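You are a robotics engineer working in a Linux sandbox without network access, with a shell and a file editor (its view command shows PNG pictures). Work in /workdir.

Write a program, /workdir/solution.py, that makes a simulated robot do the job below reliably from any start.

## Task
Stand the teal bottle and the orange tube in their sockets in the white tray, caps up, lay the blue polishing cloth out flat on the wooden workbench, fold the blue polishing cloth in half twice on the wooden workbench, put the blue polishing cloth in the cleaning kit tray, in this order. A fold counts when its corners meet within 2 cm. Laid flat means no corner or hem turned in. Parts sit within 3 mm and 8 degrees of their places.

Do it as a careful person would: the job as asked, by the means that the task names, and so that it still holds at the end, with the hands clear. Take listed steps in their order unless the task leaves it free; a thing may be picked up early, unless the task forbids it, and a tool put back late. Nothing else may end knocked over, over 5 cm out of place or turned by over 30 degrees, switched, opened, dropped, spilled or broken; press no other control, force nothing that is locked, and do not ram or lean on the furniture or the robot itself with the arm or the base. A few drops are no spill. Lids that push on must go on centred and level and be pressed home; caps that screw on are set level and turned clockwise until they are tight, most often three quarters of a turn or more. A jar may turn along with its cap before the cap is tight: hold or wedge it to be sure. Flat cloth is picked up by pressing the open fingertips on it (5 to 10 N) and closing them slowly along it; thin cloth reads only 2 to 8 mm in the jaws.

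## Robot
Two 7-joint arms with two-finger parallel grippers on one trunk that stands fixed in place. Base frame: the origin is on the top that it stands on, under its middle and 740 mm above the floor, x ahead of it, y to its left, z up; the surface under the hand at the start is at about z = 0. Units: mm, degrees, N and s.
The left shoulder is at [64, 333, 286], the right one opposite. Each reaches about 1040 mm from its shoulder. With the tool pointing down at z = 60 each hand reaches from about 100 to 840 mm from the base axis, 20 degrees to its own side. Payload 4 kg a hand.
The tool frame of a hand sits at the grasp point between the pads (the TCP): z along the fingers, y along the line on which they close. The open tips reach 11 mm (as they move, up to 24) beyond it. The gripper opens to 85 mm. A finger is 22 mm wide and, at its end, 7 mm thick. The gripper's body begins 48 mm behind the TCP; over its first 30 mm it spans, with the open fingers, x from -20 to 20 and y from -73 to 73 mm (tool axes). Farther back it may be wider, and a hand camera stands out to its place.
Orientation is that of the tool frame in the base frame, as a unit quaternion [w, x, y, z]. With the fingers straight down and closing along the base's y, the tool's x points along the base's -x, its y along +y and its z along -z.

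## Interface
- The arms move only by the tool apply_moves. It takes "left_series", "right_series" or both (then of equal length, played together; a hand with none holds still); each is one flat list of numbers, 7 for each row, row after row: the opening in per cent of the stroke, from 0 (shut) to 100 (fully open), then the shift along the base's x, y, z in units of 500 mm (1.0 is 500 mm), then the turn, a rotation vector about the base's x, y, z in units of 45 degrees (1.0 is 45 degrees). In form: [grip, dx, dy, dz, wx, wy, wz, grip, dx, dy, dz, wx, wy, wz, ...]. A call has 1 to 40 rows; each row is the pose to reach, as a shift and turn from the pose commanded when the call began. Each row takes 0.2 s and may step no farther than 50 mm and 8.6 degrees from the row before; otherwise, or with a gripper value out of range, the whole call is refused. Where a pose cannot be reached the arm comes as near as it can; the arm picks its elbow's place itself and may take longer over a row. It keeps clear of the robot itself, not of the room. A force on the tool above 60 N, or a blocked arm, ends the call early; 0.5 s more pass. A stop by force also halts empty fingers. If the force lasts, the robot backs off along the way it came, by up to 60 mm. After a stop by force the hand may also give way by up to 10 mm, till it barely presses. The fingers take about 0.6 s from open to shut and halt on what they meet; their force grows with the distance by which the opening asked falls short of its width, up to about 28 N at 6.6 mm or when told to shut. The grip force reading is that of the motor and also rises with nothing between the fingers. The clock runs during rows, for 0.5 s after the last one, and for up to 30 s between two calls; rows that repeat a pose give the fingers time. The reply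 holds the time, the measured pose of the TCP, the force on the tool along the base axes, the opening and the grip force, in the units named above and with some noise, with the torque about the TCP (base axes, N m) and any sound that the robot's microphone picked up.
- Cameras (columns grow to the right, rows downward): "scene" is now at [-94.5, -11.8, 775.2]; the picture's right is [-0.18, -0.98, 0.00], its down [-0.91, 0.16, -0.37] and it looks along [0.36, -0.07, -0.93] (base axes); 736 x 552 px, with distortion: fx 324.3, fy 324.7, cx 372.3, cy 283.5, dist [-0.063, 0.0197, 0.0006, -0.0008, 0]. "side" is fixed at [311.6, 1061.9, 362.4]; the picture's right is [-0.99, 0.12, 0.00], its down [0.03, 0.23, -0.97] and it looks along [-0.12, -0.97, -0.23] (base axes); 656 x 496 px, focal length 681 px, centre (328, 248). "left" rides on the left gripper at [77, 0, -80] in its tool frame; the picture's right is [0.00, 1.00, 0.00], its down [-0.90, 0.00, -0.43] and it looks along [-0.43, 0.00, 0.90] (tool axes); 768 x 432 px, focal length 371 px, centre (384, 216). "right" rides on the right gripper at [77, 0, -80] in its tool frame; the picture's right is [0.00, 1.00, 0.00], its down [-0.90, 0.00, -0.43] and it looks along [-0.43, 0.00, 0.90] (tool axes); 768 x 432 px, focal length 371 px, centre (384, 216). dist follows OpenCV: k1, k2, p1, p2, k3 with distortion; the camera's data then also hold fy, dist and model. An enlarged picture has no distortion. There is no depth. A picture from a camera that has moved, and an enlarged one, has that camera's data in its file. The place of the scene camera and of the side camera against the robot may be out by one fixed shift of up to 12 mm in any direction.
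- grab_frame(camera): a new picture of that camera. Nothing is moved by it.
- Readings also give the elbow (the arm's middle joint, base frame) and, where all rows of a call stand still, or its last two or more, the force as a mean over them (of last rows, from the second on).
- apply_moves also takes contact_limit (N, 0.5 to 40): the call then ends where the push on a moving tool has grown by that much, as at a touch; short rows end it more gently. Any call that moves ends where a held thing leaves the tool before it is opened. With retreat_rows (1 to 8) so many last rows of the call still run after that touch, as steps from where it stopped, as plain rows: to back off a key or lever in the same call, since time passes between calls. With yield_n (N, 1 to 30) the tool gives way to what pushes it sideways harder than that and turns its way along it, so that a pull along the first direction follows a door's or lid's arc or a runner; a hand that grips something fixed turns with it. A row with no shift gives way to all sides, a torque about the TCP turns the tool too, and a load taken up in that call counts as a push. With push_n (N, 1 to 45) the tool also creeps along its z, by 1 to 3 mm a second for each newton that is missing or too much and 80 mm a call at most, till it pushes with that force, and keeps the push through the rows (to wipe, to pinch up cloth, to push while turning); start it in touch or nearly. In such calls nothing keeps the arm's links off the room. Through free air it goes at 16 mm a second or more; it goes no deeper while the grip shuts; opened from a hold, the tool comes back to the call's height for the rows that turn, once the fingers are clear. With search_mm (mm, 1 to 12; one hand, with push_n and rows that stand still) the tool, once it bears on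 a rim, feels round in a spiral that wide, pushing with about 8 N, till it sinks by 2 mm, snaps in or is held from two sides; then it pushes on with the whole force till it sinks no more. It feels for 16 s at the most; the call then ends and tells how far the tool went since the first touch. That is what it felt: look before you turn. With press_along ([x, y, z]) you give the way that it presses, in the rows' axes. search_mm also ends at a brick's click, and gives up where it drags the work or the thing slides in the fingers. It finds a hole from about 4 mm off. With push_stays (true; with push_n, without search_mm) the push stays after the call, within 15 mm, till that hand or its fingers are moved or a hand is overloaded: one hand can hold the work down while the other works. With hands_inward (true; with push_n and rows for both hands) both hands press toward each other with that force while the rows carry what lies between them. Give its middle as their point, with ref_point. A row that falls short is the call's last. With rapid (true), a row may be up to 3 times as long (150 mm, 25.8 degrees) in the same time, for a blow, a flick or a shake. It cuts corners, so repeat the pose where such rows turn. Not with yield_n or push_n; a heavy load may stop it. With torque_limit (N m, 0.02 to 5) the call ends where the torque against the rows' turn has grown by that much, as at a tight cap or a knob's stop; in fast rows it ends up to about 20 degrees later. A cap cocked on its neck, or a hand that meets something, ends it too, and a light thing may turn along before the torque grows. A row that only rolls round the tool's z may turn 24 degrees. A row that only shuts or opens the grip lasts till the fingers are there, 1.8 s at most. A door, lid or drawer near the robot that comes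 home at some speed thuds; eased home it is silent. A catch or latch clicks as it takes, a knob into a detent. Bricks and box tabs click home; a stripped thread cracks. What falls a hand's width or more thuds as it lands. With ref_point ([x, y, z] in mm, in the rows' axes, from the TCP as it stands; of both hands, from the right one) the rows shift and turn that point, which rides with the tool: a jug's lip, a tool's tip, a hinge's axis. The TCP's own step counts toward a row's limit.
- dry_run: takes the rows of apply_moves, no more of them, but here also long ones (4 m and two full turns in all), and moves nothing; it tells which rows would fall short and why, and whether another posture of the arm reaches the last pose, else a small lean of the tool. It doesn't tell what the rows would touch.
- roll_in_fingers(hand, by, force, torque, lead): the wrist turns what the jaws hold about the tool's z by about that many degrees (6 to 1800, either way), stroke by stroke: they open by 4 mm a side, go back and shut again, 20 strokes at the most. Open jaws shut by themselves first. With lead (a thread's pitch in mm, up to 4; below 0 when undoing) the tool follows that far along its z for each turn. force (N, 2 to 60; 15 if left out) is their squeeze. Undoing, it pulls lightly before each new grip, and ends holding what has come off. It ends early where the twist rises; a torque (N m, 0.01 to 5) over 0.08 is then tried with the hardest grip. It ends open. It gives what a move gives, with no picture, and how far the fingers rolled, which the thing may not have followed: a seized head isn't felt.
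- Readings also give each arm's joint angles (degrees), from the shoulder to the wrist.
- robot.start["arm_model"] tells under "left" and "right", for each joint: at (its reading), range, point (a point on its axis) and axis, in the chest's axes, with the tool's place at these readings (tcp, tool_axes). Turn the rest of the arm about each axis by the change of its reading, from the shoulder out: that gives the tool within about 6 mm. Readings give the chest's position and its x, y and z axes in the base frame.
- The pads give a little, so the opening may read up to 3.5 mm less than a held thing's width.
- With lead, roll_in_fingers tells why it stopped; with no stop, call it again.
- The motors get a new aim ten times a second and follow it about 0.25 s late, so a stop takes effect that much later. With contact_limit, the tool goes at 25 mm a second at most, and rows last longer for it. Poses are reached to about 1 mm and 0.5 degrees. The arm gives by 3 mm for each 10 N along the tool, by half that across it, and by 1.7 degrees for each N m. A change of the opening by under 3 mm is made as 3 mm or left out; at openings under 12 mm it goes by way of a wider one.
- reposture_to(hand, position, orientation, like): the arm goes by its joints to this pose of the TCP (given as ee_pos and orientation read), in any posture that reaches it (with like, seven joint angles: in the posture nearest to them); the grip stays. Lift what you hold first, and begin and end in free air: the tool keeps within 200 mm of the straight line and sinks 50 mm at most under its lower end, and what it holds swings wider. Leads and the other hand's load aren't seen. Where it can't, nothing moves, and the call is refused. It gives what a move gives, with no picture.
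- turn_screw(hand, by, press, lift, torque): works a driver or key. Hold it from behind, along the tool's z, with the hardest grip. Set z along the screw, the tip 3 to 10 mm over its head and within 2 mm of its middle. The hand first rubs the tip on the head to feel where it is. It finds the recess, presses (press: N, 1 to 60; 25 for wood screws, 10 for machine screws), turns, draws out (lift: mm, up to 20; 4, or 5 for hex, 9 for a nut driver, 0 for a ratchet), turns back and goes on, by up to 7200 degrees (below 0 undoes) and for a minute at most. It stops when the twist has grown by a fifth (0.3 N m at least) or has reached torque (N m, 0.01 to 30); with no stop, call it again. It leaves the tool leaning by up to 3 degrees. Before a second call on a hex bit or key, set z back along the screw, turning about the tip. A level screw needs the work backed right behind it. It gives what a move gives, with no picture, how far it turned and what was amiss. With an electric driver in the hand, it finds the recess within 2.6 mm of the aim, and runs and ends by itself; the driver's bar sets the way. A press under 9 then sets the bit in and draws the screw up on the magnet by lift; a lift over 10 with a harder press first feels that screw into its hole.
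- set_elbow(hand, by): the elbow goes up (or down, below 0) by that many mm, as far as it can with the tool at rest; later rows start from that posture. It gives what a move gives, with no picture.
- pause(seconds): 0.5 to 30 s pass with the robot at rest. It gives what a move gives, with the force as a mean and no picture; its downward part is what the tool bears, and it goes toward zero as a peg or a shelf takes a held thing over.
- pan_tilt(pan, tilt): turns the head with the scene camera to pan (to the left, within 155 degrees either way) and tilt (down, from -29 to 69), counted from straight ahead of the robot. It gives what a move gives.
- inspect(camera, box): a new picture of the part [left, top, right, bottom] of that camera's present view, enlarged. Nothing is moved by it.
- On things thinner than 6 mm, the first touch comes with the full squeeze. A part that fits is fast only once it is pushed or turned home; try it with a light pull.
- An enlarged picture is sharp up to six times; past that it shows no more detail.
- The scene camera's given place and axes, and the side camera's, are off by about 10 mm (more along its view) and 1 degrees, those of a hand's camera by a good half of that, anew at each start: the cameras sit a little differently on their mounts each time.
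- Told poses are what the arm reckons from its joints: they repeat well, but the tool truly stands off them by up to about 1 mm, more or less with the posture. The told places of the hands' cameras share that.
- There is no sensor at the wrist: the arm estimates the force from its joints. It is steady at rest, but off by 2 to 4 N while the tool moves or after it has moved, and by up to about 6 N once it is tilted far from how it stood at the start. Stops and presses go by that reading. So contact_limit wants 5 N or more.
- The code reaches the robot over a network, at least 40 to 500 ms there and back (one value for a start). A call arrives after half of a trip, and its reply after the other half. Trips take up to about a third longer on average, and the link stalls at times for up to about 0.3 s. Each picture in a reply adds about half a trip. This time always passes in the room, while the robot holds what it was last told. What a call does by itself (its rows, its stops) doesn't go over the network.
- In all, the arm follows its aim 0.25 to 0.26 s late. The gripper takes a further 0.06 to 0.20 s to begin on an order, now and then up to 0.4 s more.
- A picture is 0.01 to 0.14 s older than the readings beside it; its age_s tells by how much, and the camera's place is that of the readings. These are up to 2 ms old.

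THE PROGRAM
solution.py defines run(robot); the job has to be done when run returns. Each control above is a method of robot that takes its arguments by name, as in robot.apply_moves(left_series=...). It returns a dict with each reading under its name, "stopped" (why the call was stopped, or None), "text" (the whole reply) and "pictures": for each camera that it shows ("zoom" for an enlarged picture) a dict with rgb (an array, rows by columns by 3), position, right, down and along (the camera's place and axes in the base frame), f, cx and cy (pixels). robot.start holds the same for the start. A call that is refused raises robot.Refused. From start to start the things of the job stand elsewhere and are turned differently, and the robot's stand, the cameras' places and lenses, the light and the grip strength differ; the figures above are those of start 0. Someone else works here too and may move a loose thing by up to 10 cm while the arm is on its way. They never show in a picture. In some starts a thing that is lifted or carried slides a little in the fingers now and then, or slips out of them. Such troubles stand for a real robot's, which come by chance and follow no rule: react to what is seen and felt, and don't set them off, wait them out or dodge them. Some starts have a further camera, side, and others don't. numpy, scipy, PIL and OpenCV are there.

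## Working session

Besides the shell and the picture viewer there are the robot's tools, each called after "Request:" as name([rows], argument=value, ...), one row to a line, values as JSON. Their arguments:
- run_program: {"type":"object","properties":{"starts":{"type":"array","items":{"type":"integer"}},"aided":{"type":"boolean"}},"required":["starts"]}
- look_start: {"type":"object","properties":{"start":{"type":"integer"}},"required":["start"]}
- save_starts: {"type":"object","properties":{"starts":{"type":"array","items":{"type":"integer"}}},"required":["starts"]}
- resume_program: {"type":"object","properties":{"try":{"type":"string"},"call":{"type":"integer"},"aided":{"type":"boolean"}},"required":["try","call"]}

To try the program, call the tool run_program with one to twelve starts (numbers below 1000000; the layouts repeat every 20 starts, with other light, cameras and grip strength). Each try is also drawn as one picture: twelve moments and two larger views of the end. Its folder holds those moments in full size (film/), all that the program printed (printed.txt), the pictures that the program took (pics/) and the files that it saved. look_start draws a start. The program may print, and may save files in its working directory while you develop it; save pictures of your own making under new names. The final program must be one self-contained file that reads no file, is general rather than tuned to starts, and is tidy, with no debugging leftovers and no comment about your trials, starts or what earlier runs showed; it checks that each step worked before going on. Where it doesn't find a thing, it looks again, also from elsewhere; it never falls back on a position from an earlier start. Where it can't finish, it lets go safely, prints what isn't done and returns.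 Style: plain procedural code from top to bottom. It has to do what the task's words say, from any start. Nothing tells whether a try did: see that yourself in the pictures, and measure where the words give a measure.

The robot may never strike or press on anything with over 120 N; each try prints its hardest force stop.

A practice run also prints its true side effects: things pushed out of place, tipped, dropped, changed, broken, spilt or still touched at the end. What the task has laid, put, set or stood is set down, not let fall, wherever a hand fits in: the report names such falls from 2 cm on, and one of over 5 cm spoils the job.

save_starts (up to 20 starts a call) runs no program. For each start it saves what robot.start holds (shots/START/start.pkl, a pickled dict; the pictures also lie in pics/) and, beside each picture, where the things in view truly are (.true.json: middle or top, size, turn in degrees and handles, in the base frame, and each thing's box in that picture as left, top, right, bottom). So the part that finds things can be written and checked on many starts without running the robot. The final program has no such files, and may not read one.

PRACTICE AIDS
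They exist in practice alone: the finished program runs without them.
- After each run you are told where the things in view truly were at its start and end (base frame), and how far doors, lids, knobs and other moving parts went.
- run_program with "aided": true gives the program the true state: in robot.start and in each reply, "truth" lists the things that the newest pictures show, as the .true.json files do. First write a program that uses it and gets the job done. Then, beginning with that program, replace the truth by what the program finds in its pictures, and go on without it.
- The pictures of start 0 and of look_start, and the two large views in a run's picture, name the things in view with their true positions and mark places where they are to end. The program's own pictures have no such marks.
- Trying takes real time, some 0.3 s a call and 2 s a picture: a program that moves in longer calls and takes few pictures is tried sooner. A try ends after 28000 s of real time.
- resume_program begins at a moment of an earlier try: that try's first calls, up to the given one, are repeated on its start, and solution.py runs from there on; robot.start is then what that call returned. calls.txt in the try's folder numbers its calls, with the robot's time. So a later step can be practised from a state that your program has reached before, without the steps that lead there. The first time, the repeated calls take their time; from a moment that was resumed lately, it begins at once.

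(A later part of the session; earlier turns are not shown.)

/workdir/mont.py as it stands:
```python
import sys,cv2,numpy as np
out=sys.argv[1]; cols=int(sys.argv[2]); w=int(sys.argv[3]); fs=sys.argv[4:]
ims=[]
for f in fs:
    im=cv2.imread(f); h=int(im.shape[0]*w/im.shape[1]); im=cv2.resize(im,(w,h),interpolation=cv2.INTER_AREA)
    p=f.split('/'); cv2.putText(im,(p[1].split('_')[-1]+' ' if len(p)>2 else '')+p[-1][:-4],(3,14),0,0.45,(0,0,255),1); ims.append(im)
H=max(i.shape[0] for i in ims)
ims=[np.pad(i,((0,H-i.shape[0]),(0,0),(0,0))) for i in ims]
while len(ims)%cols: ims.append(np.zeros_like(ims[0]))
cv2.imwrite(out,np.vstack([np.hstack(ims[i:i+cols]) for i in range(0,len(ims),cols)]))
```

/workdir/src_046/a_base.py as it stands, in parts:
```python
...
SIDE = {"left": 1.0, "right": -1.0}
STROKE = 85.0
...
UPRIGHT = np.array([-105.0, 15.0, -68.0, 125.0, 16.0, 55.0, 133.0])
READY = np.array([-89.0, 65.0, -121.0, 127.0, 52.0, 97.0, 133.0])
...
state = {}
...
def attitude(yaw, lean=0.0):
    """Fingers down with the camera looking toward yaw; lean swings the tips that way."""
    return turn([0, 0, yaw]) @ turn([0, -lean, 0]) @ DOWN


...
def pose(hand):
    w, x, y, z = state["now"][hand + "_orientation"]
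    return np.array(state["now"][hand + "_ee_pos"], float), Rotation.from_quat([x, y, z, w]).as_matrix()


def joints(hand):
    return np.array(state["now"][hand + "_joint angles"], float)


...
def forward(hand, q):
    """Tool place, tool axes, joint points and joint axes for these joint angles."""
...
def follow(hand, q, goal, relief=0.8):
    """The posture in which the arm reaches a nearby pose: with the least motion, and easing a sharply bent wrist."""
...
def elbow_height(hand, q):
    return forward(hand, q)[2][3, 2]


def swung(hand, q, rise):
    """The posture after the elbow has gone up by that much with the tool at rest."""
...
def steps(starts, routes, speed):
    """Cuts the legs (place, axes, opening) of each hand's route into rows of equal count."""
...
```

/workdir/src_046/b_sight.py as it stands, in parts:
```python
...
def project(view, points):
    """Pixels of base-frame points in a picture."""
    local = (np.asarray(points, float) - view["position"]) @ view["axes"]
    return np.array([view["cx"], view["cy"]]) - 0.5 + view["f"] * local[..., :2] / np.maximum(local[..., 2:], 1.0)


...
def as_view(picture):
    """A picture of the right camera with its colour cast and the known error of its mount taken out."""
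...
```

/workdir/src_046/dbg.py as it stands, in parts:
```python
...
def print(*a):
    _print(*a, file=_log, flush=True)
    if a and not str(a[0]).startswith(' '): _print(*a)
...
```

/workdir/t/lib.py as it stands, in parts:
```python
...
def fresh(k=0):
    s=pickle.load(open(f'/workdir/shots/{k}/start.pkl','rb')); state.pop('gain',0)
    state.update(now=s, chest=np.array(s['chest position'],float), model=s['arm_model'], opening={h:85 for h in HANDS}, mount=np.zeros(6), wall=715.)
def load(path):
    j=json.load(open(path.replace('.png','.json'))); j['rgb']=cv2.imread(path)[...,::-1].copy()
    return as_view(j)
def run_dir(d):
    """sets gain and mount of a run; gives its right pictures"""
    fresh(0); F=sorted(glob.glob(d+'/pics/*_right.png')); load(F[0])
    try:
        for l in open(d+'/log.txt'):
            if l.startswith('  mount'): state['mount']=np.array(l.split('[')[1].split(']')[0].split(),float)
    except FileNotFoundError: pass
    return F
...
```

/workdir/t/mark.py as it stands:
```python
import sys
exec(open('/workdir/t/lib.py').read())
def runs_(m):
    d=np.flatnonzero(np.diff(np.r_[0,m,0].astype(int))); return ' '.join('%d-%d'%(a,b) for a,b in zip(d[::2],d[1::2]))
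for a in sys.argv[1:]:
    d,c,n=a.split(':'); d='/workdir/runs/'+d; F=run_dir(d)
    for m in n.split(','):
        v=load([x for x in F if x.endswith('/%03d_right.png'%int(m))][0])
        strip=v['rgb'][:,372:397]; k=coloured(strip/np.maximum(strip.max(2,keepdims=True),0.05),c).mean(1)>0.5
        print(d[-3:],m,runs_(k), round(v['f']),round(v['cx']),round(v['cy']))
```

```bash
cd /workdir; cat > t/elb2.py <<'E'
exec(open('/workdir/t/lib.py').read())
def sim(hand,q,route):
    start=forward(hand,q)[:2]; P=[forward(hand,q)[2]]
    for row in steps({hand:start},{hand:route},200.0)[hand]:
        q=follow(hand,q,row); P.append(forward(hand,q)[2])
    return q,np.array(P)
def clr(e): return np.hypot(np.maximum(300-e[...,0],0),np.maximum(645-e[...,2],0))
for k,hand in ((117,'right'),(177,'left'),(297,'left'),(317,'left'),(177,'right'),(57,'left'),(77,'left')):
    fresh(k); q0=joints(hand); print(k,hand,q0,'clr0 %.0f'%clr(forward(hand,q0)[2][3]))
    q,P=sim(hand,q0,[(np.array([230.0, SIDE[hand] * 520, 200.0]), attitude(SIDE[hand] * 40), STROKE)]); print('   plain',np.round(clr(P[:,3])))
    for rise in (0,-80):
      for goal in ((230,520,200),(130,560,200),(60,600,200),(130,680,200),(0,560,200)):
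        q1=swung(hand,q0,rise)
        best=None
        for yaw in (0,40,80):
            q,P=sim(hand,q1,[(np.array([goal[0], SIDE[hand] * goal[1], goal[2]],float), attitude(SIDE[hand] * yaw), STROKE)])
            if best is None or abs(q[6])<abs(best[0][6]): best=(q,P)
        q,P=best
        J=np.array([forward(hand,q+s*(UPRIGHT-q))[2][3] for s in np.linspace(0,1,12)]); T=np.array([forward(hand,q+s*(UPRIGHT-q))[0] for s in np.linspace(0,1,12)])
        print('  ',rise,goal,'min %.0f'%clr(P[:,3]).min(),'then %.0f'%clr(J).min(),'sink %.0f'%(min(T[0,2],T[-1,2])-T[:,2].min()),np.round(P[-1,3]),np.round(q))
print(np.round(forward('left',UPRIGHT)[0]),np.round(forward('left',READY)[0]))
E
python3 t/elb2.py
```

```text
117 right [-175.2  -49.8  -85.4   79.6  -50.7  100.1  -99.9] clr0 93
   plain [93. 90. 90. 91. 92. 93. 94. 94.]
   0 (230, 520, 200) min 47 then 26 sink 0 [ 325. -234.  598.] [-162.  -41.  -71.  126.  -40.   74.  -71.]
   0 (130, 560, 200) min 13 then 13 sink 0 [ 289. -321.  639.] [-180.  -32.  -73.  128.  -34.   66.  -55.]
   0 (60, 600, 200) min 12 then 45 sink 0 [ 255. -399.  653.] [-203.  -28.  -84.  124.  -32.   64.  -45.]
   0 (130, 680, 200) min 45 then 21 sink 0 [ 316. -443.  600.] [-206.  -41.  -91.  110.  -43.   74.  -51.]
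   0 (0, 560, 200) min 13 then 115 sink 0 [ 185. -376.  685.] [-205.  -17.  -81.  128.  -21.   56.  -44.]
   -80 (230, 520, 200) min 94 then 33 sink 0 [ 375. -244.  551.] [-166.  -50.  -65.  126.  -45.   83.  -61.]
   -80 (130, 560, 200) min 44 then 20 sink 0 [ 338. -343.  601.] [-185.  -41.  -69.  128.  -39.   74.  -45.]
   -80 (60, 600, 200) min 25 then 19 sink 0 [ 296. -425.  621.] [-204.  -36.  -78.  124.  -38.   70.  -35.]
   -80 (130, 680, 200) min 79 then 22 sink 0 [ 347. -459.  566.] [-206.  -47.  -84.  110.  -48.   81.  -45.]
   -80 (0, 560, 200) min 13 then 69 sink 0 [ 231. -410.  662.] [-208.  -26.  -76.  128.  -29.   62.  -32.]
177 left [  37.7   56.3  104.2   87.2  -56.   103.4 -122.1] clr0 131
   plain [131. 119. 114. 111. 107. 103.  97.  90.  81.  72.]
   0 (230, 520, 200) min 28 then 11 sink 57 [302. 233. 617.] [ 25.  37. 111. 129. -37.  71. -75.]
   0 (130, 560, 200) min 23 then 61 sink 50 [239. 310. 666.] [ 11.  24. 110. 131. -27.  61. -65.]
   0 (60, 600, 200) min 26 then 121 sink 39 [179. 370. 688.] [-13.  16.  94. 127. -20.  56. -61.]
   0 (130, 680, 200) min 19 then 24 sink 57 [287. 433. 625.] [-22.  35.  87. 114. -38.  69. -56.]
   0 (0, 560, 200) min 41 then 186 sink 26 [ 99. 335. 705.] [ 17.   4. 130. 131.  -4.  52. -65.]
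   -80 (230, 520, 200) min 52 then 17 sink 57 [331. 234. 593.] [ 22.  42. 114. 129. -39.  75. -69.]
   -80 (130, 560, 200) min 14 then 27 sink 53 [273. 317. 649.] [  7.  30. 112. 131. -31.  64. -58.]
   -80 (60, 600, 200) min 14 then 86 sink 46 [214. 381. 675.] [-14.  22.  98. 127. -25.  59. -54.]
   -80 (130, 680, 200) min 36 then 33 sink 61 [306. 440. 609.] [-21.  39.  91. 114. -41.  72. -53.]
   -80 (0, 560, 200) min 28 then 182 sink 28 [111. 339. 704.] [  7.   6. 121. 131.  -7.  52. -62.]
297 left [-127.8  -47.3  -75.6   97.3  -45.6   95.5 -126.8] clr0 96
   plain [96. 93. 87. 80. 70. 60. 51. 43. 36.]
   0 (230, 520, 200) min 52 then 52 sink 0 [248. 240. 652.] [-157.  -29.  -79.  126.  -32.   64.  -85.]
   0 (130, 560, 200) min 81 then 143 sink 0 [157. 308. 695.] [-174.  -13.  -85.  128.  -16.   54.  -82.]
   0 (60, 600, 200) min 60 then 118 sink 0 [182. 371. 687.] [-204.  -17.  -96.  124.  -20.   56. -100.]
   0 (130, 680, 200) min 43 then 43 sink 0 [257. 426. 645.] [-210.  -31. -105.  110.  -33.   65.  -62.]
   0 (0, 560, 200) min 96 then 241 sink 2 [ 59. 322. 707.] [-139.   -0.  -34.  129.   -0.   51.  -74.]
   -80 (230, 520, 200) min 34 then 30 sink 0 [309. 233. 611.] [-161.  -39.  -73.  126.  -39.   72.  -74.]
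   -80 (130, 560, 200) min 34 then 66 sink 0 [234. 310. 669.] [-177.  -24.  -78.  128.  -27.   60.  -66.]
   -80 (60, 600, 200) min 42 then 123 sink 0 [177. 369. 688.] [-204.  -16.  -97.  124.  -19.   56.  -62.]
   -80 (130, 680, 200) min 14 then 24 sink 0 [289. 434. 624.] [-207.  -36.  -97.  110.  -38.   69.  -56.]
   -80 (0, 560, 200) min 68 then 241 sink 0 [ 59. 322. 707.] [-157.    0.  -51.  129.    0.   51.  -75.]
317 left [  76.9   43.6  104.4  100.   -41.9   92.4 -149.6] clr0 171
   plain [171. 170. 167. 160. 149. 136. 122. 109.  98.  91.  87.]
   0 (230, 520, 200) min 150 then 153 sink 31 [128. 291. 699.] [  39.   10.   99.  129.  -12.   53. -112.]
   0 (130, 560, 200) min 171 then 180 sink 23 [ 84. 319. 706.] [ 65.   2. 145. 131.  -2.  51. -99.]
   0 (60, 600, 200) min 171 then 195 sink 17 [ 69. 355. 706.] [ 69.  -3. 163. 126.   1.  51. -86.]
   0 (130, 680, 200) min 87 then 87 sink 39 [213. 421. 667.] [ -28.   24.   69.  113.  -26.   60. -111.]
   0 (0, 560, 200) min 171 then 180 sink 23 [ 79. 328. 707.] [ 80.   1. 191. 130.   0.  51. -70.]
   -80 (230, 520, 200) min 75 then 69 sink 50 [223. 247. 665.] [ 31.  25. 105. 129. -28.  61. -90.]
   -80 (130, 560, 200) min 122 then 177 sink 26 [ 99. 316. 705.] [ 42.   5. 123. 131.  -5.  52. -96.]
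   -80 (60, 600, 200) min 140 then 200 sink 16 [ 62. 355. 706.] [ 51.  -3. 144. 126.   2.  51. -88.]
   -80 (130, 680, 200) min 88 then 88 sink 39 [212. 421. 668.] [-28.  24.  69. 113. -26.  60. -71.]
   -80 (0, 560, 200) min 172 then 183 sink 23 [ 81. 329. 707.] [ 66.   1. 176. 130.  -0.  51. -69.]
177 right [ -7.2  51.5 -90.5  80.9  51.9  96.1 104.1] clr0 92
   plain [ 92.  84.  77.  73.  70.  74.  92. 119. 152. 191. 233. 278. 324. 369.]
   0 (230, 520, 200) min 58 then 276 sink 5 [ -50. -663.  519.] [-106.   57. -114.  126.   50.   87.   74.]
   0 (130, 560, 200) min 55 then 276 sink 5 [-161. -655.  437.] [-122.   70. -126.  128.   51.  102.   83.]
   0 (60, 600, 200) min 54 then 276 sink 4 [-241. -592.  419.] [-137.   72. -124.  124.   55.  106.  102.]
   0 (130, 680, 200) min 61 then 276 sink 0 [-176. -639.  448.] [-125.   68. -111.  110.   62.  100.  108.]
   0 (0, 560, 200) min 49 then 276 sink 3 [-273. -578.  353.] [-141.   81. -138.  129.   49.  119.   97.]
   -80 (230, 520, 200) min 115 then 276 sink 4 [ -11. -713.  447.] [ -98.   68. -122.  126.   53.  101.   62.]
   -80 (130, 560, 200) min 109 then 276 sink 4 [-149. -672.  416.] [-119.   73. -128.  128.   51.  106.   79.]
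   -80 (60, 600, 200) min 107 then 276 sink 3 [-237. -603.  406.] [-135.   74. -126.  124.   55.  108.  100.]
   -80 (130, 680, 200) min 114 then 276 sink 0 [-175. -640.  446.] [-125.   68. -111.  110.   62.  101.  108.]
   -80 (0, 560, 200) min 97 then 276 sink 2 [-232. -633.  309.] [-132.   87. -148.  129.   44.  129.   84.]
57 left [127.7 -48.   79.5 100.9  46.9  90.3 127.2] clr0 85
   plain [ 85. 104. 131. 165. 202. 242. 284. 328. 372.]
   0 (230, 520, 200) min 85 then 240 sink 0 [-65. 599. 585.] [ 63. -46.  70. 129.  44.  75.  86.]
   0 (130, 560, 200) min 85 then 245 sink 0 [-183.  587.  514.] [ 45. -58.  60. 131.  47.  88.  96.]
   0 (60, 600, 200) min 85 then 248 sink 0 [-247.  564.  453.] [ 36. -67.  58. 127.  52.  99. 107.]
   0 (130, 680, 200) min 85 then 246 sink 0 [-176.  613.  489.] [ 49. -62.  73. 113.  58.  93. 113.]
   0 (0, 560, 200) min 85 then 249 sink 0 [-298.  504.  424.] [ 25. -71.  49. 131.  48. 105. 112.]
   -80 (230, 520, 200) min 137 then 245 sink 0 [-42. 678. 500.] [ 72. -60.  61. 129.  49.  91.  71.]
   -80 (130, 560, 200) min 137 then 249 sink 0 [-165.  648.  446.] [ 54. -68.  53. 131.  49. 101.  84.]
   -80 (60, 600, 200) min 137 then 249 sink 0 [-245.  578.  436.] [ 38. -70.  56. 127.  53. 103. 105.]
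   -80 (130, 680, 200) min 139 then 248 sink 0 [-176.  636.  453.] [ 51. -67.  68. 113.  60.  99. 109.]
   -80 (0, 560, 200) min 136 then 250 sink 0 [-295.  522.  406.] [ 27. -74.  47. 131.  48. 108. 108.]
77 left [-38.1  50.4 -84.5  81.2  50.   91.2 138.3] clr0 86
   plain [ 86.  80.  89. 110. 139. 173. 210. 249. 289. 330. 371.]
   0 (230, 520, 200) min 78 then 276 sink 2 [-60. 541. 630.] [-117.   36. -100.  126.   39.   67.   97.]
   0 (130, 560, 200) min 78 then 276 sink 5 [-175.  524.  576.] [-138.   47. -109.  128.   45.   77.  108.]
   0 (60, 600, 200) min 79 then 276 sink 4 [-239.  504.  526.] [-147.   56. -111.  124.   51.   86.  119.]
   0 (130, 680, 200) min 80 then 276 sink 0 [-158.  564.  560.] [-131.   50.  -94.  110.   51.   80.  123.]
   0 (0, 560, 200) min 78 then 276 sink 5 [-297.  469.  461.] [-156.   66. -123.  129.   51.   98.  118.]
   -80 (230, 520, 200) min 137 then 276 sink 5 [-51. 661. 521.] [-106.   57. -113.  126.   50.   87.   74.]
   -80 (130, 560, 200) min 136 then 276 sink 5 [-172.  635.  461.] [-125.   66. -123.  128.   51.   98.   87.]
   -80 (60, 600, 200) min 136 then 276 sink 4 [-245.  577.  438.] [-139.   70. -122.  124.   55.  102.  105.]
   -80 (130, 680, 200) min 139 then 276 sink 0 [-176.  636.  454.] [-126.   67. -110.  110.   62.   99.  109.]
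   -80 (0, 560, 200) min 135 then 276 sink 4 [-296.  513.  415.] [-151.   73. -129.  129.   51.  107.  110.]
[230. 511. 188.] [261. 480. 202.]
```

View /workdir/shots/117/pics/000_scene.png

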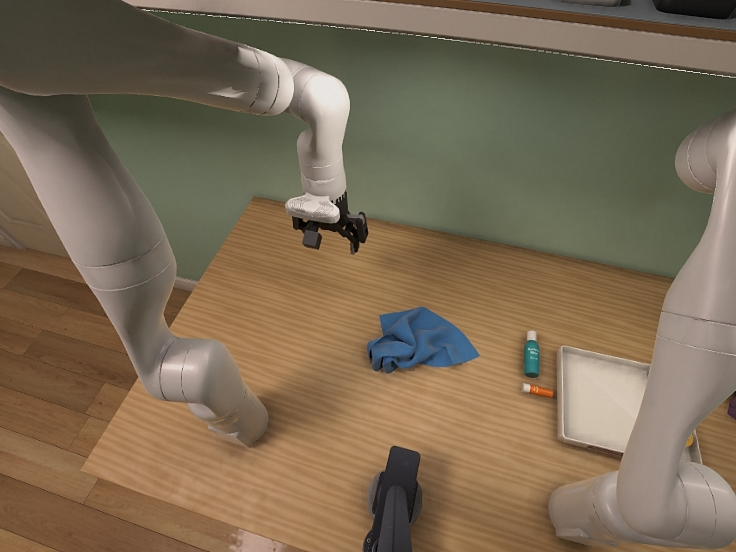

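```bash
cd /workdir; cat > t/elb3.py <<'E'
exec(open('/workdir/t/lib.py').read())
def sim(hand,q,route):
    start=forward(hand,q)[:2]; P=[forward(hand,q)[2]]
    for row in steps({hand:start},{hand:route},200.0)[hand]:
        q=follow(hand,q,row); P.append(forward(hand,q)[2])
    return q,np.array(P)
def clr(e): return np.hypot(np.maximum(300-e[...,0],0),np.maximum(645-e[...,2],0))
def go(hand,q,p,yaws):
    return min((sim(hand,q,[(np.array([p[0],SIDE[hand]*p[1],p[2]],float),attitude(SIDE[hand]*y),85)]) for y in yaws),key=lambda o:abs(o[0][6]))
for k,hand in ((117,'right'),(177,'left'),(297,'left'),(317,'left'),(257,'left')):
    fresh(k); q0=joints(hand); print(k,hand,q0,'clr0 %.0f'%clr(forward(hand,q0)[2][3]))
    for rise in (0,-80):
      for via in ((300,150,220),(320,220,220),(260,230,220),(350,100,220)):
        q=swung(hand,q0,rise); q,P=go(hand,q,via,(-40,0,40))
        E=[]
        for i in range(12): q2=swung(hand,q,25); E.append(forward(hand,q2)[2][3]); q=q2 if elbow_height(hand,q2)>elbow_height(hand,q) else q
        E=np.array(E); top=forward(hand,q)[2][3]
        q,P2=go(hand,q,(230,520,200),(0,40,80))
        J=np.array([forward(hand,q+s*(UPRIGHT-q))[2][3] for s in np.linspace(0,1,12)]); T=np.array([forward(hand,q+s*(UPRIGHT-q))[0] for s in np.linspace(0,1,12)])
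        print('  ',rise,via,'min %.0f %.0f %.0f %.0f'%(clr(P[:,3]).min(),clr(E).min(),clr(P2[:,3]).min(),clr(J).min()),'sink %.0f'%(min(T[0,2],T[-1,2])-T[:,2].min()),np.round(P[-1,3]),np.round(top),np.round(q))
E
python3 t/elb3.py; python3 t/mark.py 046_start112:teal:41,43,64,67,124,126 046_start104:teal:40,42,47 046_start100:orange:230,232,236,334,336,340
```

```text
117 right [-175.2  -49.8  -85.4   79.6  -50.7  100.1  -99.9] clr0 93
   0 (300, 150, 220) min 73 240 240 276 sink 0 [ 53.  40. 486.] [  60. -260.  701.] [-121.   22.  -90.  126.   27.   57. -165.]
   0 (320, 220, 220) min 72 228 237 276 sink 0 [111.  15. 522.] [  63. -271.  703.] [-121.   18.  -86.  126.   22.   55. -158.]
   0 (260, 230, 220) min 65 269 240 237 sink 4 [ 75.  24. 513.] [   5. -294.  701.] [ -64.    2.  -16.  127.    1.   51. -132.]
   0 (350, 100, 220) min 79 186 186 191 sink 0 [ 72.  41. 485.] [ 114. -231.  691.] [-167.   -6. -109.  126.   -8.   52. -118.]
   -80 (300, 150, 220) min 107 239 239 276 sink 0 [ 61.  47. 474.] [  61. -260.  701.] [-121.   22.  -90.  126.   26.   57. -164.]
   -80 (320, 220, 220) min 108 226 239 276 sink 0 [140.  34. 482.] [  61. -265.  702.] [-121.   21.  -89.  126.   25.   56. -163.]
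   -80 (260, 230, 220) min 104 257 240 237 sink 4 [112.  42. 475.] [   5. -294.  701.] [ -64.    2.  -16.  127.    1.   51. -132.]
   -80 (350, 100, 220) min 109 188 186 186 sink 0 [ 74.  43. 480.] [ 112. -227.  691.] [-164.   -7. -106.  126.   -9.   52. -116.]
177 left [  37.7   56.3  104.2   87.2  -56.   103.4 -122.1] clr0 131
   0 (300, 150, 220) min 113 236 225 238 sink 0 [ 41. -27. 508.] [ 64. 267. 702.] [  60.  -39.   74.  129.   40.   69. -187.]
   0 (320, 220, 220) min 110 230 228 236 sink 0 [101.  -5. 538.] [ 69. 292. 705.] [  56.  -33.   77.  129.   36.   64. -179.]
   0 (260, 230, 220) min 108 278 219 177 sink 20 [ 55.  -8. 537.] [  4. 291. 702.] [ 131.   -1.  185.  127.   -0.   51. -126.]
   0 (350, 100, 220) min 115 189 189 225 sink 5 [ 67. -33. 499.] [111. 226. 691.] [  48.  -15.   85.  129.   19.   54. -155.]
   -80 (300, 150, 220) min 134 232 231 237 sink 0 [ 52. -39. 490.] [ 68. 273. 703.] [  58.  -36.   75.  129.   39.   67. -184.]
   -80 (320, 220, 220) min 134 226 225 236 sink 0 [119. -21. 511.] [ 68. 288. 705.] [  57.  -33.   77.  129.   36.   65. -180.]
   -80 (260, 230, 220) min 129 268 219 177 sink 20 [ 77. -25. 512.] [  4. 291. 702.] [ 131.   -1.  185.  127.   -0.   51. -126.]
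   -80 (350, 100, 220) min 137 183 183 214 sink 10 [ 70. -38. 490.] [117. 236. 692.] [  42.   -7.   87.  129.    9.   52. -141.]
297 left [-127.8  -47.3  -75.6   97.3  -45.6   95.5 -126.8] clr0 96
   0 (300, 150, 220) min 96 239 239 276 sink 0 [ 23.   3. 549.] [ 61. 261. 701.] [-121.   21.  -89.  126.   26.   57. -163.]
   0 (320, 220, 220) min 96 236 236 276 sink 0 [ 76.  29. 579.] [ 64. 274. 703.] [-120.   15.  -83.  126.   19.   54. -154.]
   0 (260, 230, 220) min 96 291 239 234 sink 5 [ 22.  30. 579.] [  9. 307. 703.] [ -59.    2.  -11.  127.    0.   51. -132.]
   0 (350, 100, 220) min 96 187 187 190 sink 0 [ 56. -11. 532.] [113. 229. 691.] [-166.   -7. -108.  126.   -8.   52. -117.]
   -80 (300, 150, 220) min 142 241 241 276 sink 0 [ 48. -35. 496.] [ 59. 257. 701.] [-120.   24.  -91.  126.   28.   58. -167.]
   -80 (320, 220, 220) min 139 228 238 276 sink 0 [112. -15. 521.] [ 62. 270. 703.] [-121.   18.  -86.  126.   22.   55. -159.]
   -80 (260, 230, 220) min 137 273 240 237 sink 4 [ 64. -16. 525.] [  5. 294. 702.] [ -64.    2.  -16.  127.    1.   51. -132.]
   -80 (350, 100, 220) min 142 188 187 187 sink 0 [ 69. -36. 493.] [112. 227. 691.] [-165.   -7. -106.  126.   -9.   52. -116.]
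317 left [  76.9   43.6  104.4  100.   -41.9   92.4 -149.6] clr0 171
   0 (300, 150, 220) min 171 235 227 238 sink 0 [  8.  61. 606.] [ 65. 268. 702.] [  59.  -38.   74.  129.   40.   69. -186.]
   0 (320, 220, 220) min 171 232 226 237 sink 0 [ 53.  90. 632.] [ 68. 289. 705.] [  57.  -33.   77.  129.   36.   64. -180.]
   0 (260, 230, 220) min 171 297 220 177 sink 20 [ -6.  95. 629.] [  3. 288. 701.] [ 129.   -1.  183.  128.   -0.   51. -126.]
   0 (350, 100, 220) min 171 183 183 215 sink 10 [ 48.  35. 586.] [117. 235. 692.] [  43.   -8.   87.  129.   11.   52. -143.]
   -80 (300, 150, 220) min 176 233 230 238 sink 0 [ 28.  -7. 537.] [ 67. 272. 703.] [  59.  -37.   75.  129.   39.   68. -184.]
   -80 (320, 220, 220) min 176 233 224 237 sink 0 [ 83.  16. 566.] [ 67. 286. 704.] [  57.  -33.   77.  129.   36.   65. -180.]
   -80 (260, 230, 220) min 176 291 220 177 sink 20 [ 30.  20. 569.] [  3. 287. 701.] [ 129.   -1.  183.  128.   -0.   51. -126.]
   -80 (350, 100, 220) min 176 184 184 216 sink 9 [ 59. -19. 521.] [116. 234. 692.] [  44.   -9.   87.  129.   11.   52. -144.]
257 left [ 100.8   37.   123.4  113.9  -30.3   89.  -150.4] clr0 274
   0 (300, 150, 220) min 274 235 226 238 sink 0 [  7.  91. 629.] [ 65. 268. 702.] [  59.  -39.   74.  129.   40.   69. -186.]
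   0 (320, 220, 220) min 254 234 226 236 sink 0 [ 46. 134. 658.] [ 66. 282. 704.] [  57.  -33.   77.  129.   36.   64. -180.]
   0 (260, 230, 220) min 274 298 220 177 sink 20 [-13. 132. 650.] [  2. 284. 700.] [ 127.   -1.  181.  128.   -0.   51. -126.]
   0 (350, 100, 220) min 254 184 184 216 sink 9 [ 48.  60. 609.] [116. 234. 692.] [  44.   -9.   87.  129.   12.   52. -144.]
   -80 (300, 150, 220) min 227 232 230 237 sink 0 [ 27.  -5. 539.] [ 68. 273. 703.] [  58.  -36.   75.  129.   39.   67. -184.]
   -80 (320, 220, 220) min 227 233 224 236 sink 0 [ 77.  26. 577.] [ 67. 285. 704.] [  57.  -33.   77.  129.   36.   65. -180.]
   -80 (260, 230, 220) min 227 296 219 177 sink 20 [ 23.  30. 579.] [  4. 293. 702.] [ 133.   -1.  186.  127.   -0.   51. -126.]
   -80 (350, 100, 220) min 227 184 184 217 sink 9 [ 59. -20. 520.] [116. 234. 692.] [  44.   -9.   87.  129.   12.   52. -145.]
112 41 279-363 366-421 371 384 216
112 43 265-363 364-427 371 384 216
112 64 279-421 371 384 216
112 67 258-428 371 384 216
112 124 279-395 399-420 371 384 216
112 126 265-421 371 384 216
104 40 261-335 341-348 353-402 371 384 216
104 42 261-335 341-348 353-403 371 384 216
104 47 261-308 319-334 342-347 355-366 369-377 371 384 216
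100 230 300-311 319-320 326-364 371 384 216
100 232 296-308 325-367 371 384 216
100 236 299-308 313-318 323-331 342-343 345-350 351-352 355-357 371 384 216
100 334 308-315 321-323 329-366 371 384 216
100 336 308-315 321-323 329-366 371 384 216
100 340 311-316 319-324 328-334 371 384 216
```

```bash
cd /workdir; cat > t/mark2.py <<'E'
import sys
exec(open('/workdir/t/lib.py').read())
import glob
def runs_(m):
    d=np.flatnonzero(np.diff(np.r_[0,m,0].astype(int))); return ' '.join('%d-%d'%(a,b) for a,b in zip(d[::2],d[1::2]))
for a in sys.argv[1:]:
    d,c,n=a.split(':'); d='/workdir/runs/'+d; F=run_dir(d)
    for m in n.split(','):
        v=load([x for x in F if x.endswith('/%03d_right.png'%int(m))][0])
        strip=np.median(v['rgb'][:,372:397],1)[:,None]; h=cv2.cvtColor(strip,cv2.COLOR_RGB2HSV)[:,0]
        print(d[-3:],m,' '.join('%d:%d/%.2f'%(r,h[r,0],h[r,1]) for r in (range(252,300,4) if c=='teal' else range(288,336,4))))
E
python3 t/mark2.py 046_start112:teal:41,43,64,67 046_start104:teal:40,42,47 046_start100:orange:230,232,236,334,336,340; for k in 101 103 106 108 111 115 119; do ls runs/046_start$k/pics | grep right | head -18 | tr '\n' ' ' | sed 's/_right.png//g;s/_right.json//g'; echo; done; grep -n "" runs/046_start101/calls.txt | sed -n 30,75p | awk '{printf "%s ", $0} END {print ""}'
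```

```text
112 41 252:42/0.33 256:50/0.31 260:54/0.26 264:72/0.20 268:86/0.18 272:113/0.17 276:139/0.21 280:158/0.30 284:160/0.34 288:165/0.37 292:167/0.44 296:167/0.45
112 43 252:30/0.26 256:35/0.24 260:25/0.10 264:180/0.21 268:182/0.30 272:181/0.37 276:181/0.44 280:179/0.48 284:177/0.51 288:177/0.52 292:173/0.53 296:173/0.54
112 64 252:43/0.33 256:43/0.29 260:54/0.22 264:83/0.20 268:97/0.20 272:130/0.20 276:139/0.23 280:155/0.30 284:159/0.36 288:163/0.39 292:163/0.46 296:168/0.47
112 67 252:51/0.15 256:171/0.19 260:182/0.33 264:179/0.42 268:181/0.47 272:181/0.51 276:177/0.51 280:176/0.56 284:177/0.55 288:177/0.57 292:177/0.58 296:173/0.58
104 40 252:73/0.09 256:64/0.08 260:157/0.36 264:178/0.72 268:173/0.79 272:181/0.79 276:177/0.81 280:177/0.79 284:178/0.78 288:180/0.80 292:182/0.77 296:180/0.79
104 42 252:54/0.08 256:54/0.09 260:169/0.37 264:172/0.74 268:173/0.76 272:179/0.76 276:178/0.78 280:179/0.79 284:180/0.80 288:178/0.80 292:182/0.80 296:180/0.77
104 47 252:28/0.13 256:35/0.11 260:199/0.18 264:186/0.63 268:186/0.68 272:186/0.70 276:186/0.72 280:187/0.71 284:185/0.69 288:184/0.73 292:186/0.70 296:186/0.71
100 230 288:342/0.04 292:336/0.05 296:339/0.07 300:16/0.66 304:20/0.73 308:19/0.72 312:17/0.42 316:17/0.50 320:15/0.51 324:15/0.40 328:20/0.77 332:19/0.72
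100 232 288:336/0.05 292:339/0.10 296:15/0.64 300:17/0.69 304:18/0.70 308:16/0.59 312:15/0.42 316:15/0.61 320:14/0.39 324:17/0.63 328:19/0.75 332:19/0.72
100 236 288:23/0.12 292:14/0.33 296:16/0.62 300:18/0.71 304:22/0.83 308:19/0.54 312:16/0.50 316:19/0.75 320:17/0.41 324:20/0.80 328:18/0.78 332:15/0.60
100 334 288:81/0.11 292:87/0.09 296:88/0.10 300:60/0.12 304:19/0.55 308:20/0.63 312:21/0.82 316:17/0.33 320:15/0.65 324:16/0.41 328:17/0.61 332:22/0.82
100 336 288:59/0.11 292:60/0.12 296:74/0.13 300:48/0.15 304:25/0.54 308:24/0.63 312:19/0.83 316:23/0.40 320:17/0.66 324:17/0.41 328:17/0.62 332:22/0.82
100 340 288:17/0.13 292:11/0.14 296:17/0.16 300:24/0.17 304:11/0.31 308:15/0.43 312:16/0.76 316:16/0.59 320:19/0.72 324:21/0.52 328:15/0.67 332:16/0.71
000 000 011 011 013 013 016 016 018 018 024 024 026 026 030 030 032 032 
000 000 011 011 013 013 016 016 018 018 024 024 026 026 030 030 032 032 
000 000 011 011 013 013 015 015 018 018 023 023 025 025 029 029 031 031 
000 000 011 011 013 013 016 016 018 018 024 024 026 026 030 030 032 032 
000 000 011 011 013 013 016 016 018 018 024 024 026 026 030 030 032 032 
000 000 011 011 013 013 016 016 018 018 024 024 027 027 031 031 033 033 
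000 000 011 011 013 013 016 016 018 018 024 024 026 026 030 030 032 032 
30:30 68.6 s apply_moves 31:31 69.8 s apply_moves 32:32 70.1 s grab_frame 33:33 71.9 s apply_moves 34:34 72.9 s apply_moves 35:35 74.2 s apply_moves 36:36 75.6 s set_elbow 37:37 77.6 s apply_moves 38:38 87.6 s reposture_to 39:39 89.1 s apply_moves 40:40 89.3 s grab_frame 41:41 91.3 s apply_moves 42:42 91.6 s grab_frame 43:43 93.1 s apply_moves 44:44 103.3 s reposture_to 45:45 104.8 s apply_moves 46:46 105.1 s grab_frame 47:47 107.9 s apply_moves 48:48 109.3 s apply_moves 49:49 109.5 s grab_frame 50:50 111.6 s apply_moves 51:51 111.9 s grab_frame 52:52 122.1 s reposture_to 53:53 123.1 s apply_moves 54:54 124.2 s apply_moves 55:55 124.5 s grab_frame 56:56 127.0 s apply_moves 57:57 128.7 s apply_moves 58:58 130.5 s apply_moves 59:59 133.4 s reposture_to 60:60 134.9 s apply_moves 61:61 135.1 s grab_frame 62:62 138.2 s reposture_to 63:63 139.2 s apply_moves 64:64 139.5 s grab_frame 65:65 141.4 s apply_moves 66:66 141.7 s grab_frame 67:67 143.0 s apply_moves 68:68 150.0 s reposture_to 69:69 151.8 s apply_moves 70:70 152.1 s grab_frame 71:71 154.3 s apply_moves 72:72 155.7 s apply_moves 73:73 155.9 s grab_frame 74:74 158.0 s apply_moves 75:75 158.3 s grab_frame 
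```

```bash
cd /workdir; python3 mont.py v/a.png 3 500 runs/046_start112/pics/041_right.png runs/046_start112/pics/043_right.png runs/046_start112/pics/067_right.png runs/046_start104/pics/040_right.png runs/046_start104/pics/042_right.png runs/046_start104/pics/047_right.png
```

```text
(no output)
```

View /workdir/v/a.png

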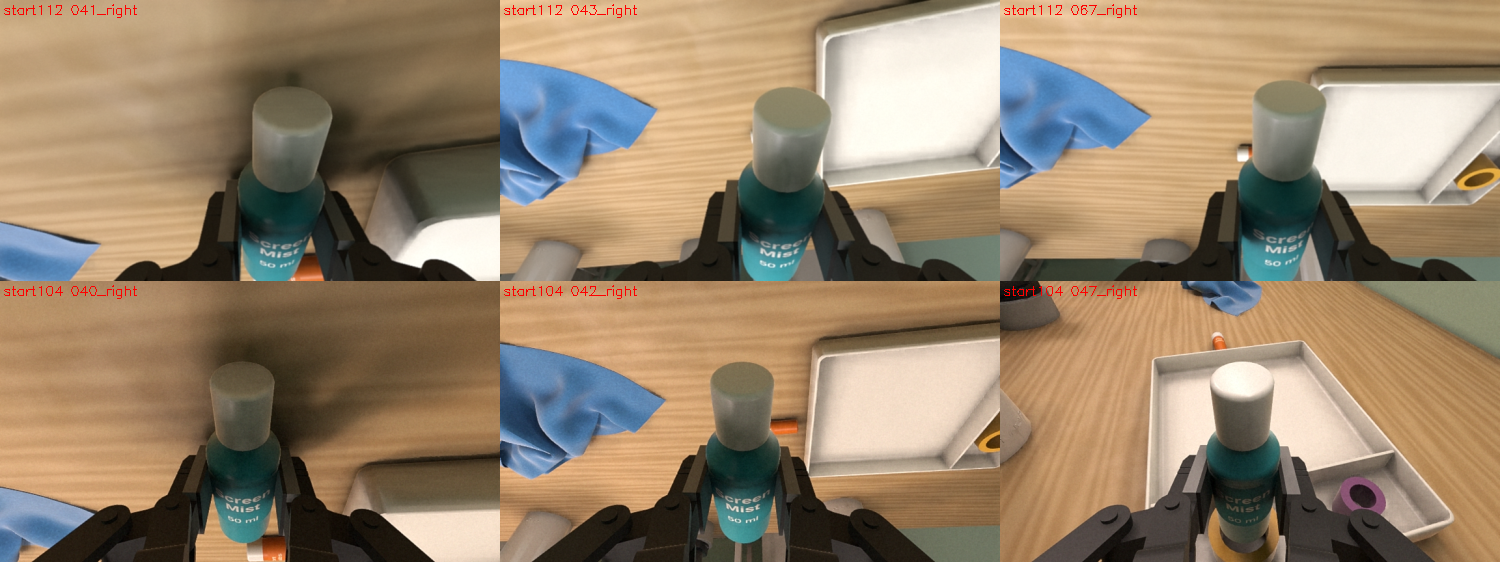

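```bash
cd /workdir; cat > t/cam.py <<'E'
import os
exec(open('/workdir/t/lib.py').read())
for k in sorted(int(d) for d in os.listdir('/workdir/shots')):
    fresh(k); pic=state['now']['pictures']['right']; p,r=pose('right'); v=as_view(pic)
    print(k,np.round(r.T@(np.array(pic['position'])-p)),np.round(r.T@np.array(pic['along']),2),np.round(r.T@np.array(pic['right']),2),round(pic['f']),pic['rgb'].shape[:2],np.round(project(v,p)),'dist' in pic)
E
python3 t/cam.py; cat runs/046_start112/pics/041_right.json
```

```text
0 [ 77.   0. -79.] [-0.43 -0.    0.9 ] [0. 1. 0.] 371 (432, 768) [383. 342.] False
1 [ 76.  -0. -79.] [-0.43  0.    0.9 ] [0. 1. 0.] 371 (432, 768) [384. 341.] False
2 [ 77.  -0. -79.] [-0.43  0.    0.9 ] [-0.  1. -0.] 371 (432, 768) [384. 342.] False
3 [ 77.   0. -79.] [-0.43  0.    0.9 ] [-0.  1. -0.] 371 (432, 768) [383. 341.] False
4 [ 76.  -0. -79.] [-0.43  0.    0.9 ] [0. 1. 0.] 371 (432, 768) [383. 340.] False
5 [ 77.  -0. -79.] [-0.43  0.    0.9 ] [-0.  1. -0.] 371 (432, 768) [384. 342.] False
6 [ 76.  -0. -78.] [-0.43  0.    0.9 ] [ 0.  1. -0.] 371 (432, 768) [384. 342.] False
7 [ 77.   0. -79.] [-0.43  0.    0.9 ] [ 0.  1. -0.] 371 (432, 768) [383. 340.] False
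8 [ 77.  -0. -79.] [-0.43  0.    0.9 ] [ 0.  1. -0.] 371 (432, 768) [383. 341.] False
9 [ 77.   0. -79.] [-0.43  0.    0.9 ] [-0.  1. -0.] 371 (432, 768) [383. 343.] False
10 [ 77.   0. -79.] [-0.43  0.    0.9 ] [0. 1. 0.] 371 (432, 768) [383. 343.] False
11 [ 77.   0. -79.] [-0.43  0.    0.9 ] [ 0.  1. -0.] 371 (432, 768) [383. 341.] False
12 [ 77.   0. -79.] [-0.43  0.    0.9 ] [-0.  1. -0.] 371 (432, 768) [384. 342.] False
13 [ 77.  -0. -79.] [-0.43 -0.    0.9 ] [-0.  1.  0.] 371 (432, 768) [385. 343.] False
14 [ 77.  -0. -79.] [-0.43  0.    0.9 ] [-0.  1. -0.] 371 (432, 768) [385. 341.] False
15 [ 78.   0. -79.] [-0.43  0.    0.9 ] [ 0.  1. -0.] 371 (432, 768) [382. 343.] False
16 [ 77.  -0. -79.] [-0.43 -0.    0.9 ] [0. 1. 0.] 371 (432, 768) [384. 341.] False
17 [ 77.   0. -79.] [-0.43  0.    0.9 ] [ 0.  1. -0.] 371 (432, 768) [383. 340.] False
18 [ 77.  -0. -79.] [-0.43 -0.    0.9 ] [0. 1. 0.] 371 (432, 768) [385. 340.] False
19 [ 77.  -1. -79.] [-0.43  0.    0.9 ] [-0.  1. -0.] 371 (432, 768) [385. 343.] False
24 [ 77.   0. -79.] [-0.43  0.    0.9 ] [ 0.  1. -0.] 371 (432, 768) [382. 342.] False
27 [ 77.   0. -79.] [-0.43 -0.    0.9 ] [-0.  1. -0.] 371 (432, 768) [383. 341.] False
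41 [ 77.   0. -79.] [-0.43  0.    0.9 ] [ 0.  1. -0.] 371 (432, 768) [383. 342.] False
42 [ 77.  -0. -79.] [-0.43  0.    0.9 ] [ 0.  1. -0.] 371 (432, 768) [384. 340.] False
43 [ 77.  -0. -79.] [-0.43  0.    0.9 ] [ 0.  1. -0.] 371 (432, 768) [385. 342.] False
45 [ 77.   0. -79.] [-0.43  0.    0.9 ] [-0.  1. -0.] 371 (432, 768) [383. 341.] False
46 [ 77.  -0. -79.] [-0.43 -0.    0.9 ] [0. 1. 0.] 371 (432, 768) [384. 341.] False
48 [ 77.   0. -79.] [-0.43 -0.    0.9 ] [0. 1. 0.] 371 (432, 768) [383. 343.] False
49 [ 77.  -0. -79.] [-0.43  0.    0.9 ] [-0.  1. -0.] 371 (432, 768) [384. 342.] False
50 [ 77.  -0. -79.] [-0.43  0.    0.9 ] [ 0.  1. -0.] 371 (432, 768) [384. 341.] False
51 [ 77.  -0. -79.] [-0.43 -0.    0.9 ] [-0.  1.  0.] 371 (432, 768) [386. 343.] False
52 [ 77.   0. -79.] [-0.43 -0.    0.9 ] [0. 1. 0.] 371 (432, 768) [383. 341.] False
53 [ 77.   0. -79.] [-0.43 -0.    0.9 ] [-0.  1.  0.] 371 (432, 768) [382. 341.] False
54 [ 77.  -0. -79.] [-0.43 -0.    0.9 ] [-0.  1.  0.] 371 (432, 768) [384. 344.] False
55 [ 77.  -0. -79.] [-0.43  0.    0.9 ] [-0.  1. -0.] 371 (432, 768) [384. 343.] False
56 [ 77.   0. -79.] [-0.43  0.    0.9 ] [ 0.  1. -0.] 371 (432, 768) [382. 340.] False
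57 [ 77.  -0. -79.] [-0.43  0.    0.9 ] [0. 1. 0.] 371 (432, 768) [383. 340.] False
58 [ 77.   0. -79.] [-0.43 -0.    0.9 ] [-0.  1.  0.] 371 (432, 768) [382. 342.] False
59 [ 77.  -0. -79.] [-0.43  0.    0.9 ] [-0.  1. -0.] 371 (432, 768) [384. 343.] False
77 [ 77.   0. -79.] [-0.43  0.    0.9 ] [-0.  1. -0.] 371 (432, 768) [383. 342.] False
100 [ 78.  -0. -79.] [-0.43 -0.    0.9 ] [-0.  1.  0.] 371 (432, 768) [386. 343.] False
109 [ 77.  -1. -79.] [-0.43  0.    0.9 ] [ 0.  1. -0.] 371 (432, 768) [385. 343.] False
112 [ 78.   0. -79.] [-0.43 -0.    0.9 ] [-0.  1.  0.] 371 (432, 768) [383. 343.] False
117 [ 77.  -0. -79.] [-0.43 -0.    0.9 ] [-0.  1.  0.] 371 (432, 768) [385. 343.] False
120 [ 77.   0. -79.] [-0.43  0.    0.9 ] [-0.  1. -0.] 371 (432, 768) [383. 341.] False
121 [ 77.   0. -79.] [-0.43 -0.    0.9 ] [0. 1. 0.] 371 (432, 768) [383. 342.] False
122 [ 77.  -0. -79.] [-0.43  0.    0.9 ] [0. 1. 0.] 371 (432, 768) [384. 342.] False
123 [ 77.   0. -79.] [-0.43  0.    0.9 ] [-0.  1. -0.] 371 (432, 768) [383. 341.] False
137 [ 77.  -0. -79.] [-0.43 -0.    0.9 ] [0. 1. 0.] 371 (432, 768) [384. 341.] False
143 [ 77.   0. -79.] [-0.43 -0.    0.9 ] [0. 1. 0.] 371 (432, 768) [383. 341.] False
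157 [ 77.  -0. -79.] [-0.43  0.    0.9 ] [ 0.  1. -0.] 371 (432, 768) [384. 343.] False
177 [ 77.  -0. -79.] [-0.43  0.    0.9 ] [ 0.  1. -0.] 371 (432, 768) [384. 343.] False
197 [ 77.   0. -79.] [-0.43  0.    0.9 ] [0. 1. 0.] 371 (432, 768) [383. 341.] False
217 [ 77.   0. -79.] [-0.43  0.    0.9 ] [ 0.  1. -0.] 371 (432, 768) [383. 341.] False
237 [ 77.  -0. -78.] [-0.43  0.    0.9 ] [-0.  1. -0.] 371 (432, 768) [384. 344.] False
257 [ 77.   1. -79.] [-0.43 -0.    0.9 ] [-0.  1.  0.] 371 (432, 768) [382. 343.] False
277 [ 77.  -0. -79.] [-0.43  0.    0.9 ] [ 0.  1. -0.] 371 (432, 768) [384. 342.] False
297 [ 77.   0. -79.] [-0.43 -0.    0.9 ] [0. 1. 0.] 371 (432, 768) [383. 340.] False
317 [ 77.  -1. -79.] [-0.43  0.    0.9 ] [-0.  1. -0.] 371 (432, 768) [385. 341.] False
337 [ 77.  -0. -78.] [-0.43 -0.    0.9 ] [-0.  1.  0.] 371 (432, 768) [385. 343.] False
{"position": [534.9, -221.3, 74.8], "right": [-0.1907, -0.9817, 0.0007], "down": [-0.6902, 0.1346, 0.7109], "along": [-0.698, 0.1351, -0.7033], "f": 370.8, "cx": 384.0, "cy": 216.0, "age_s": 0.048}
```

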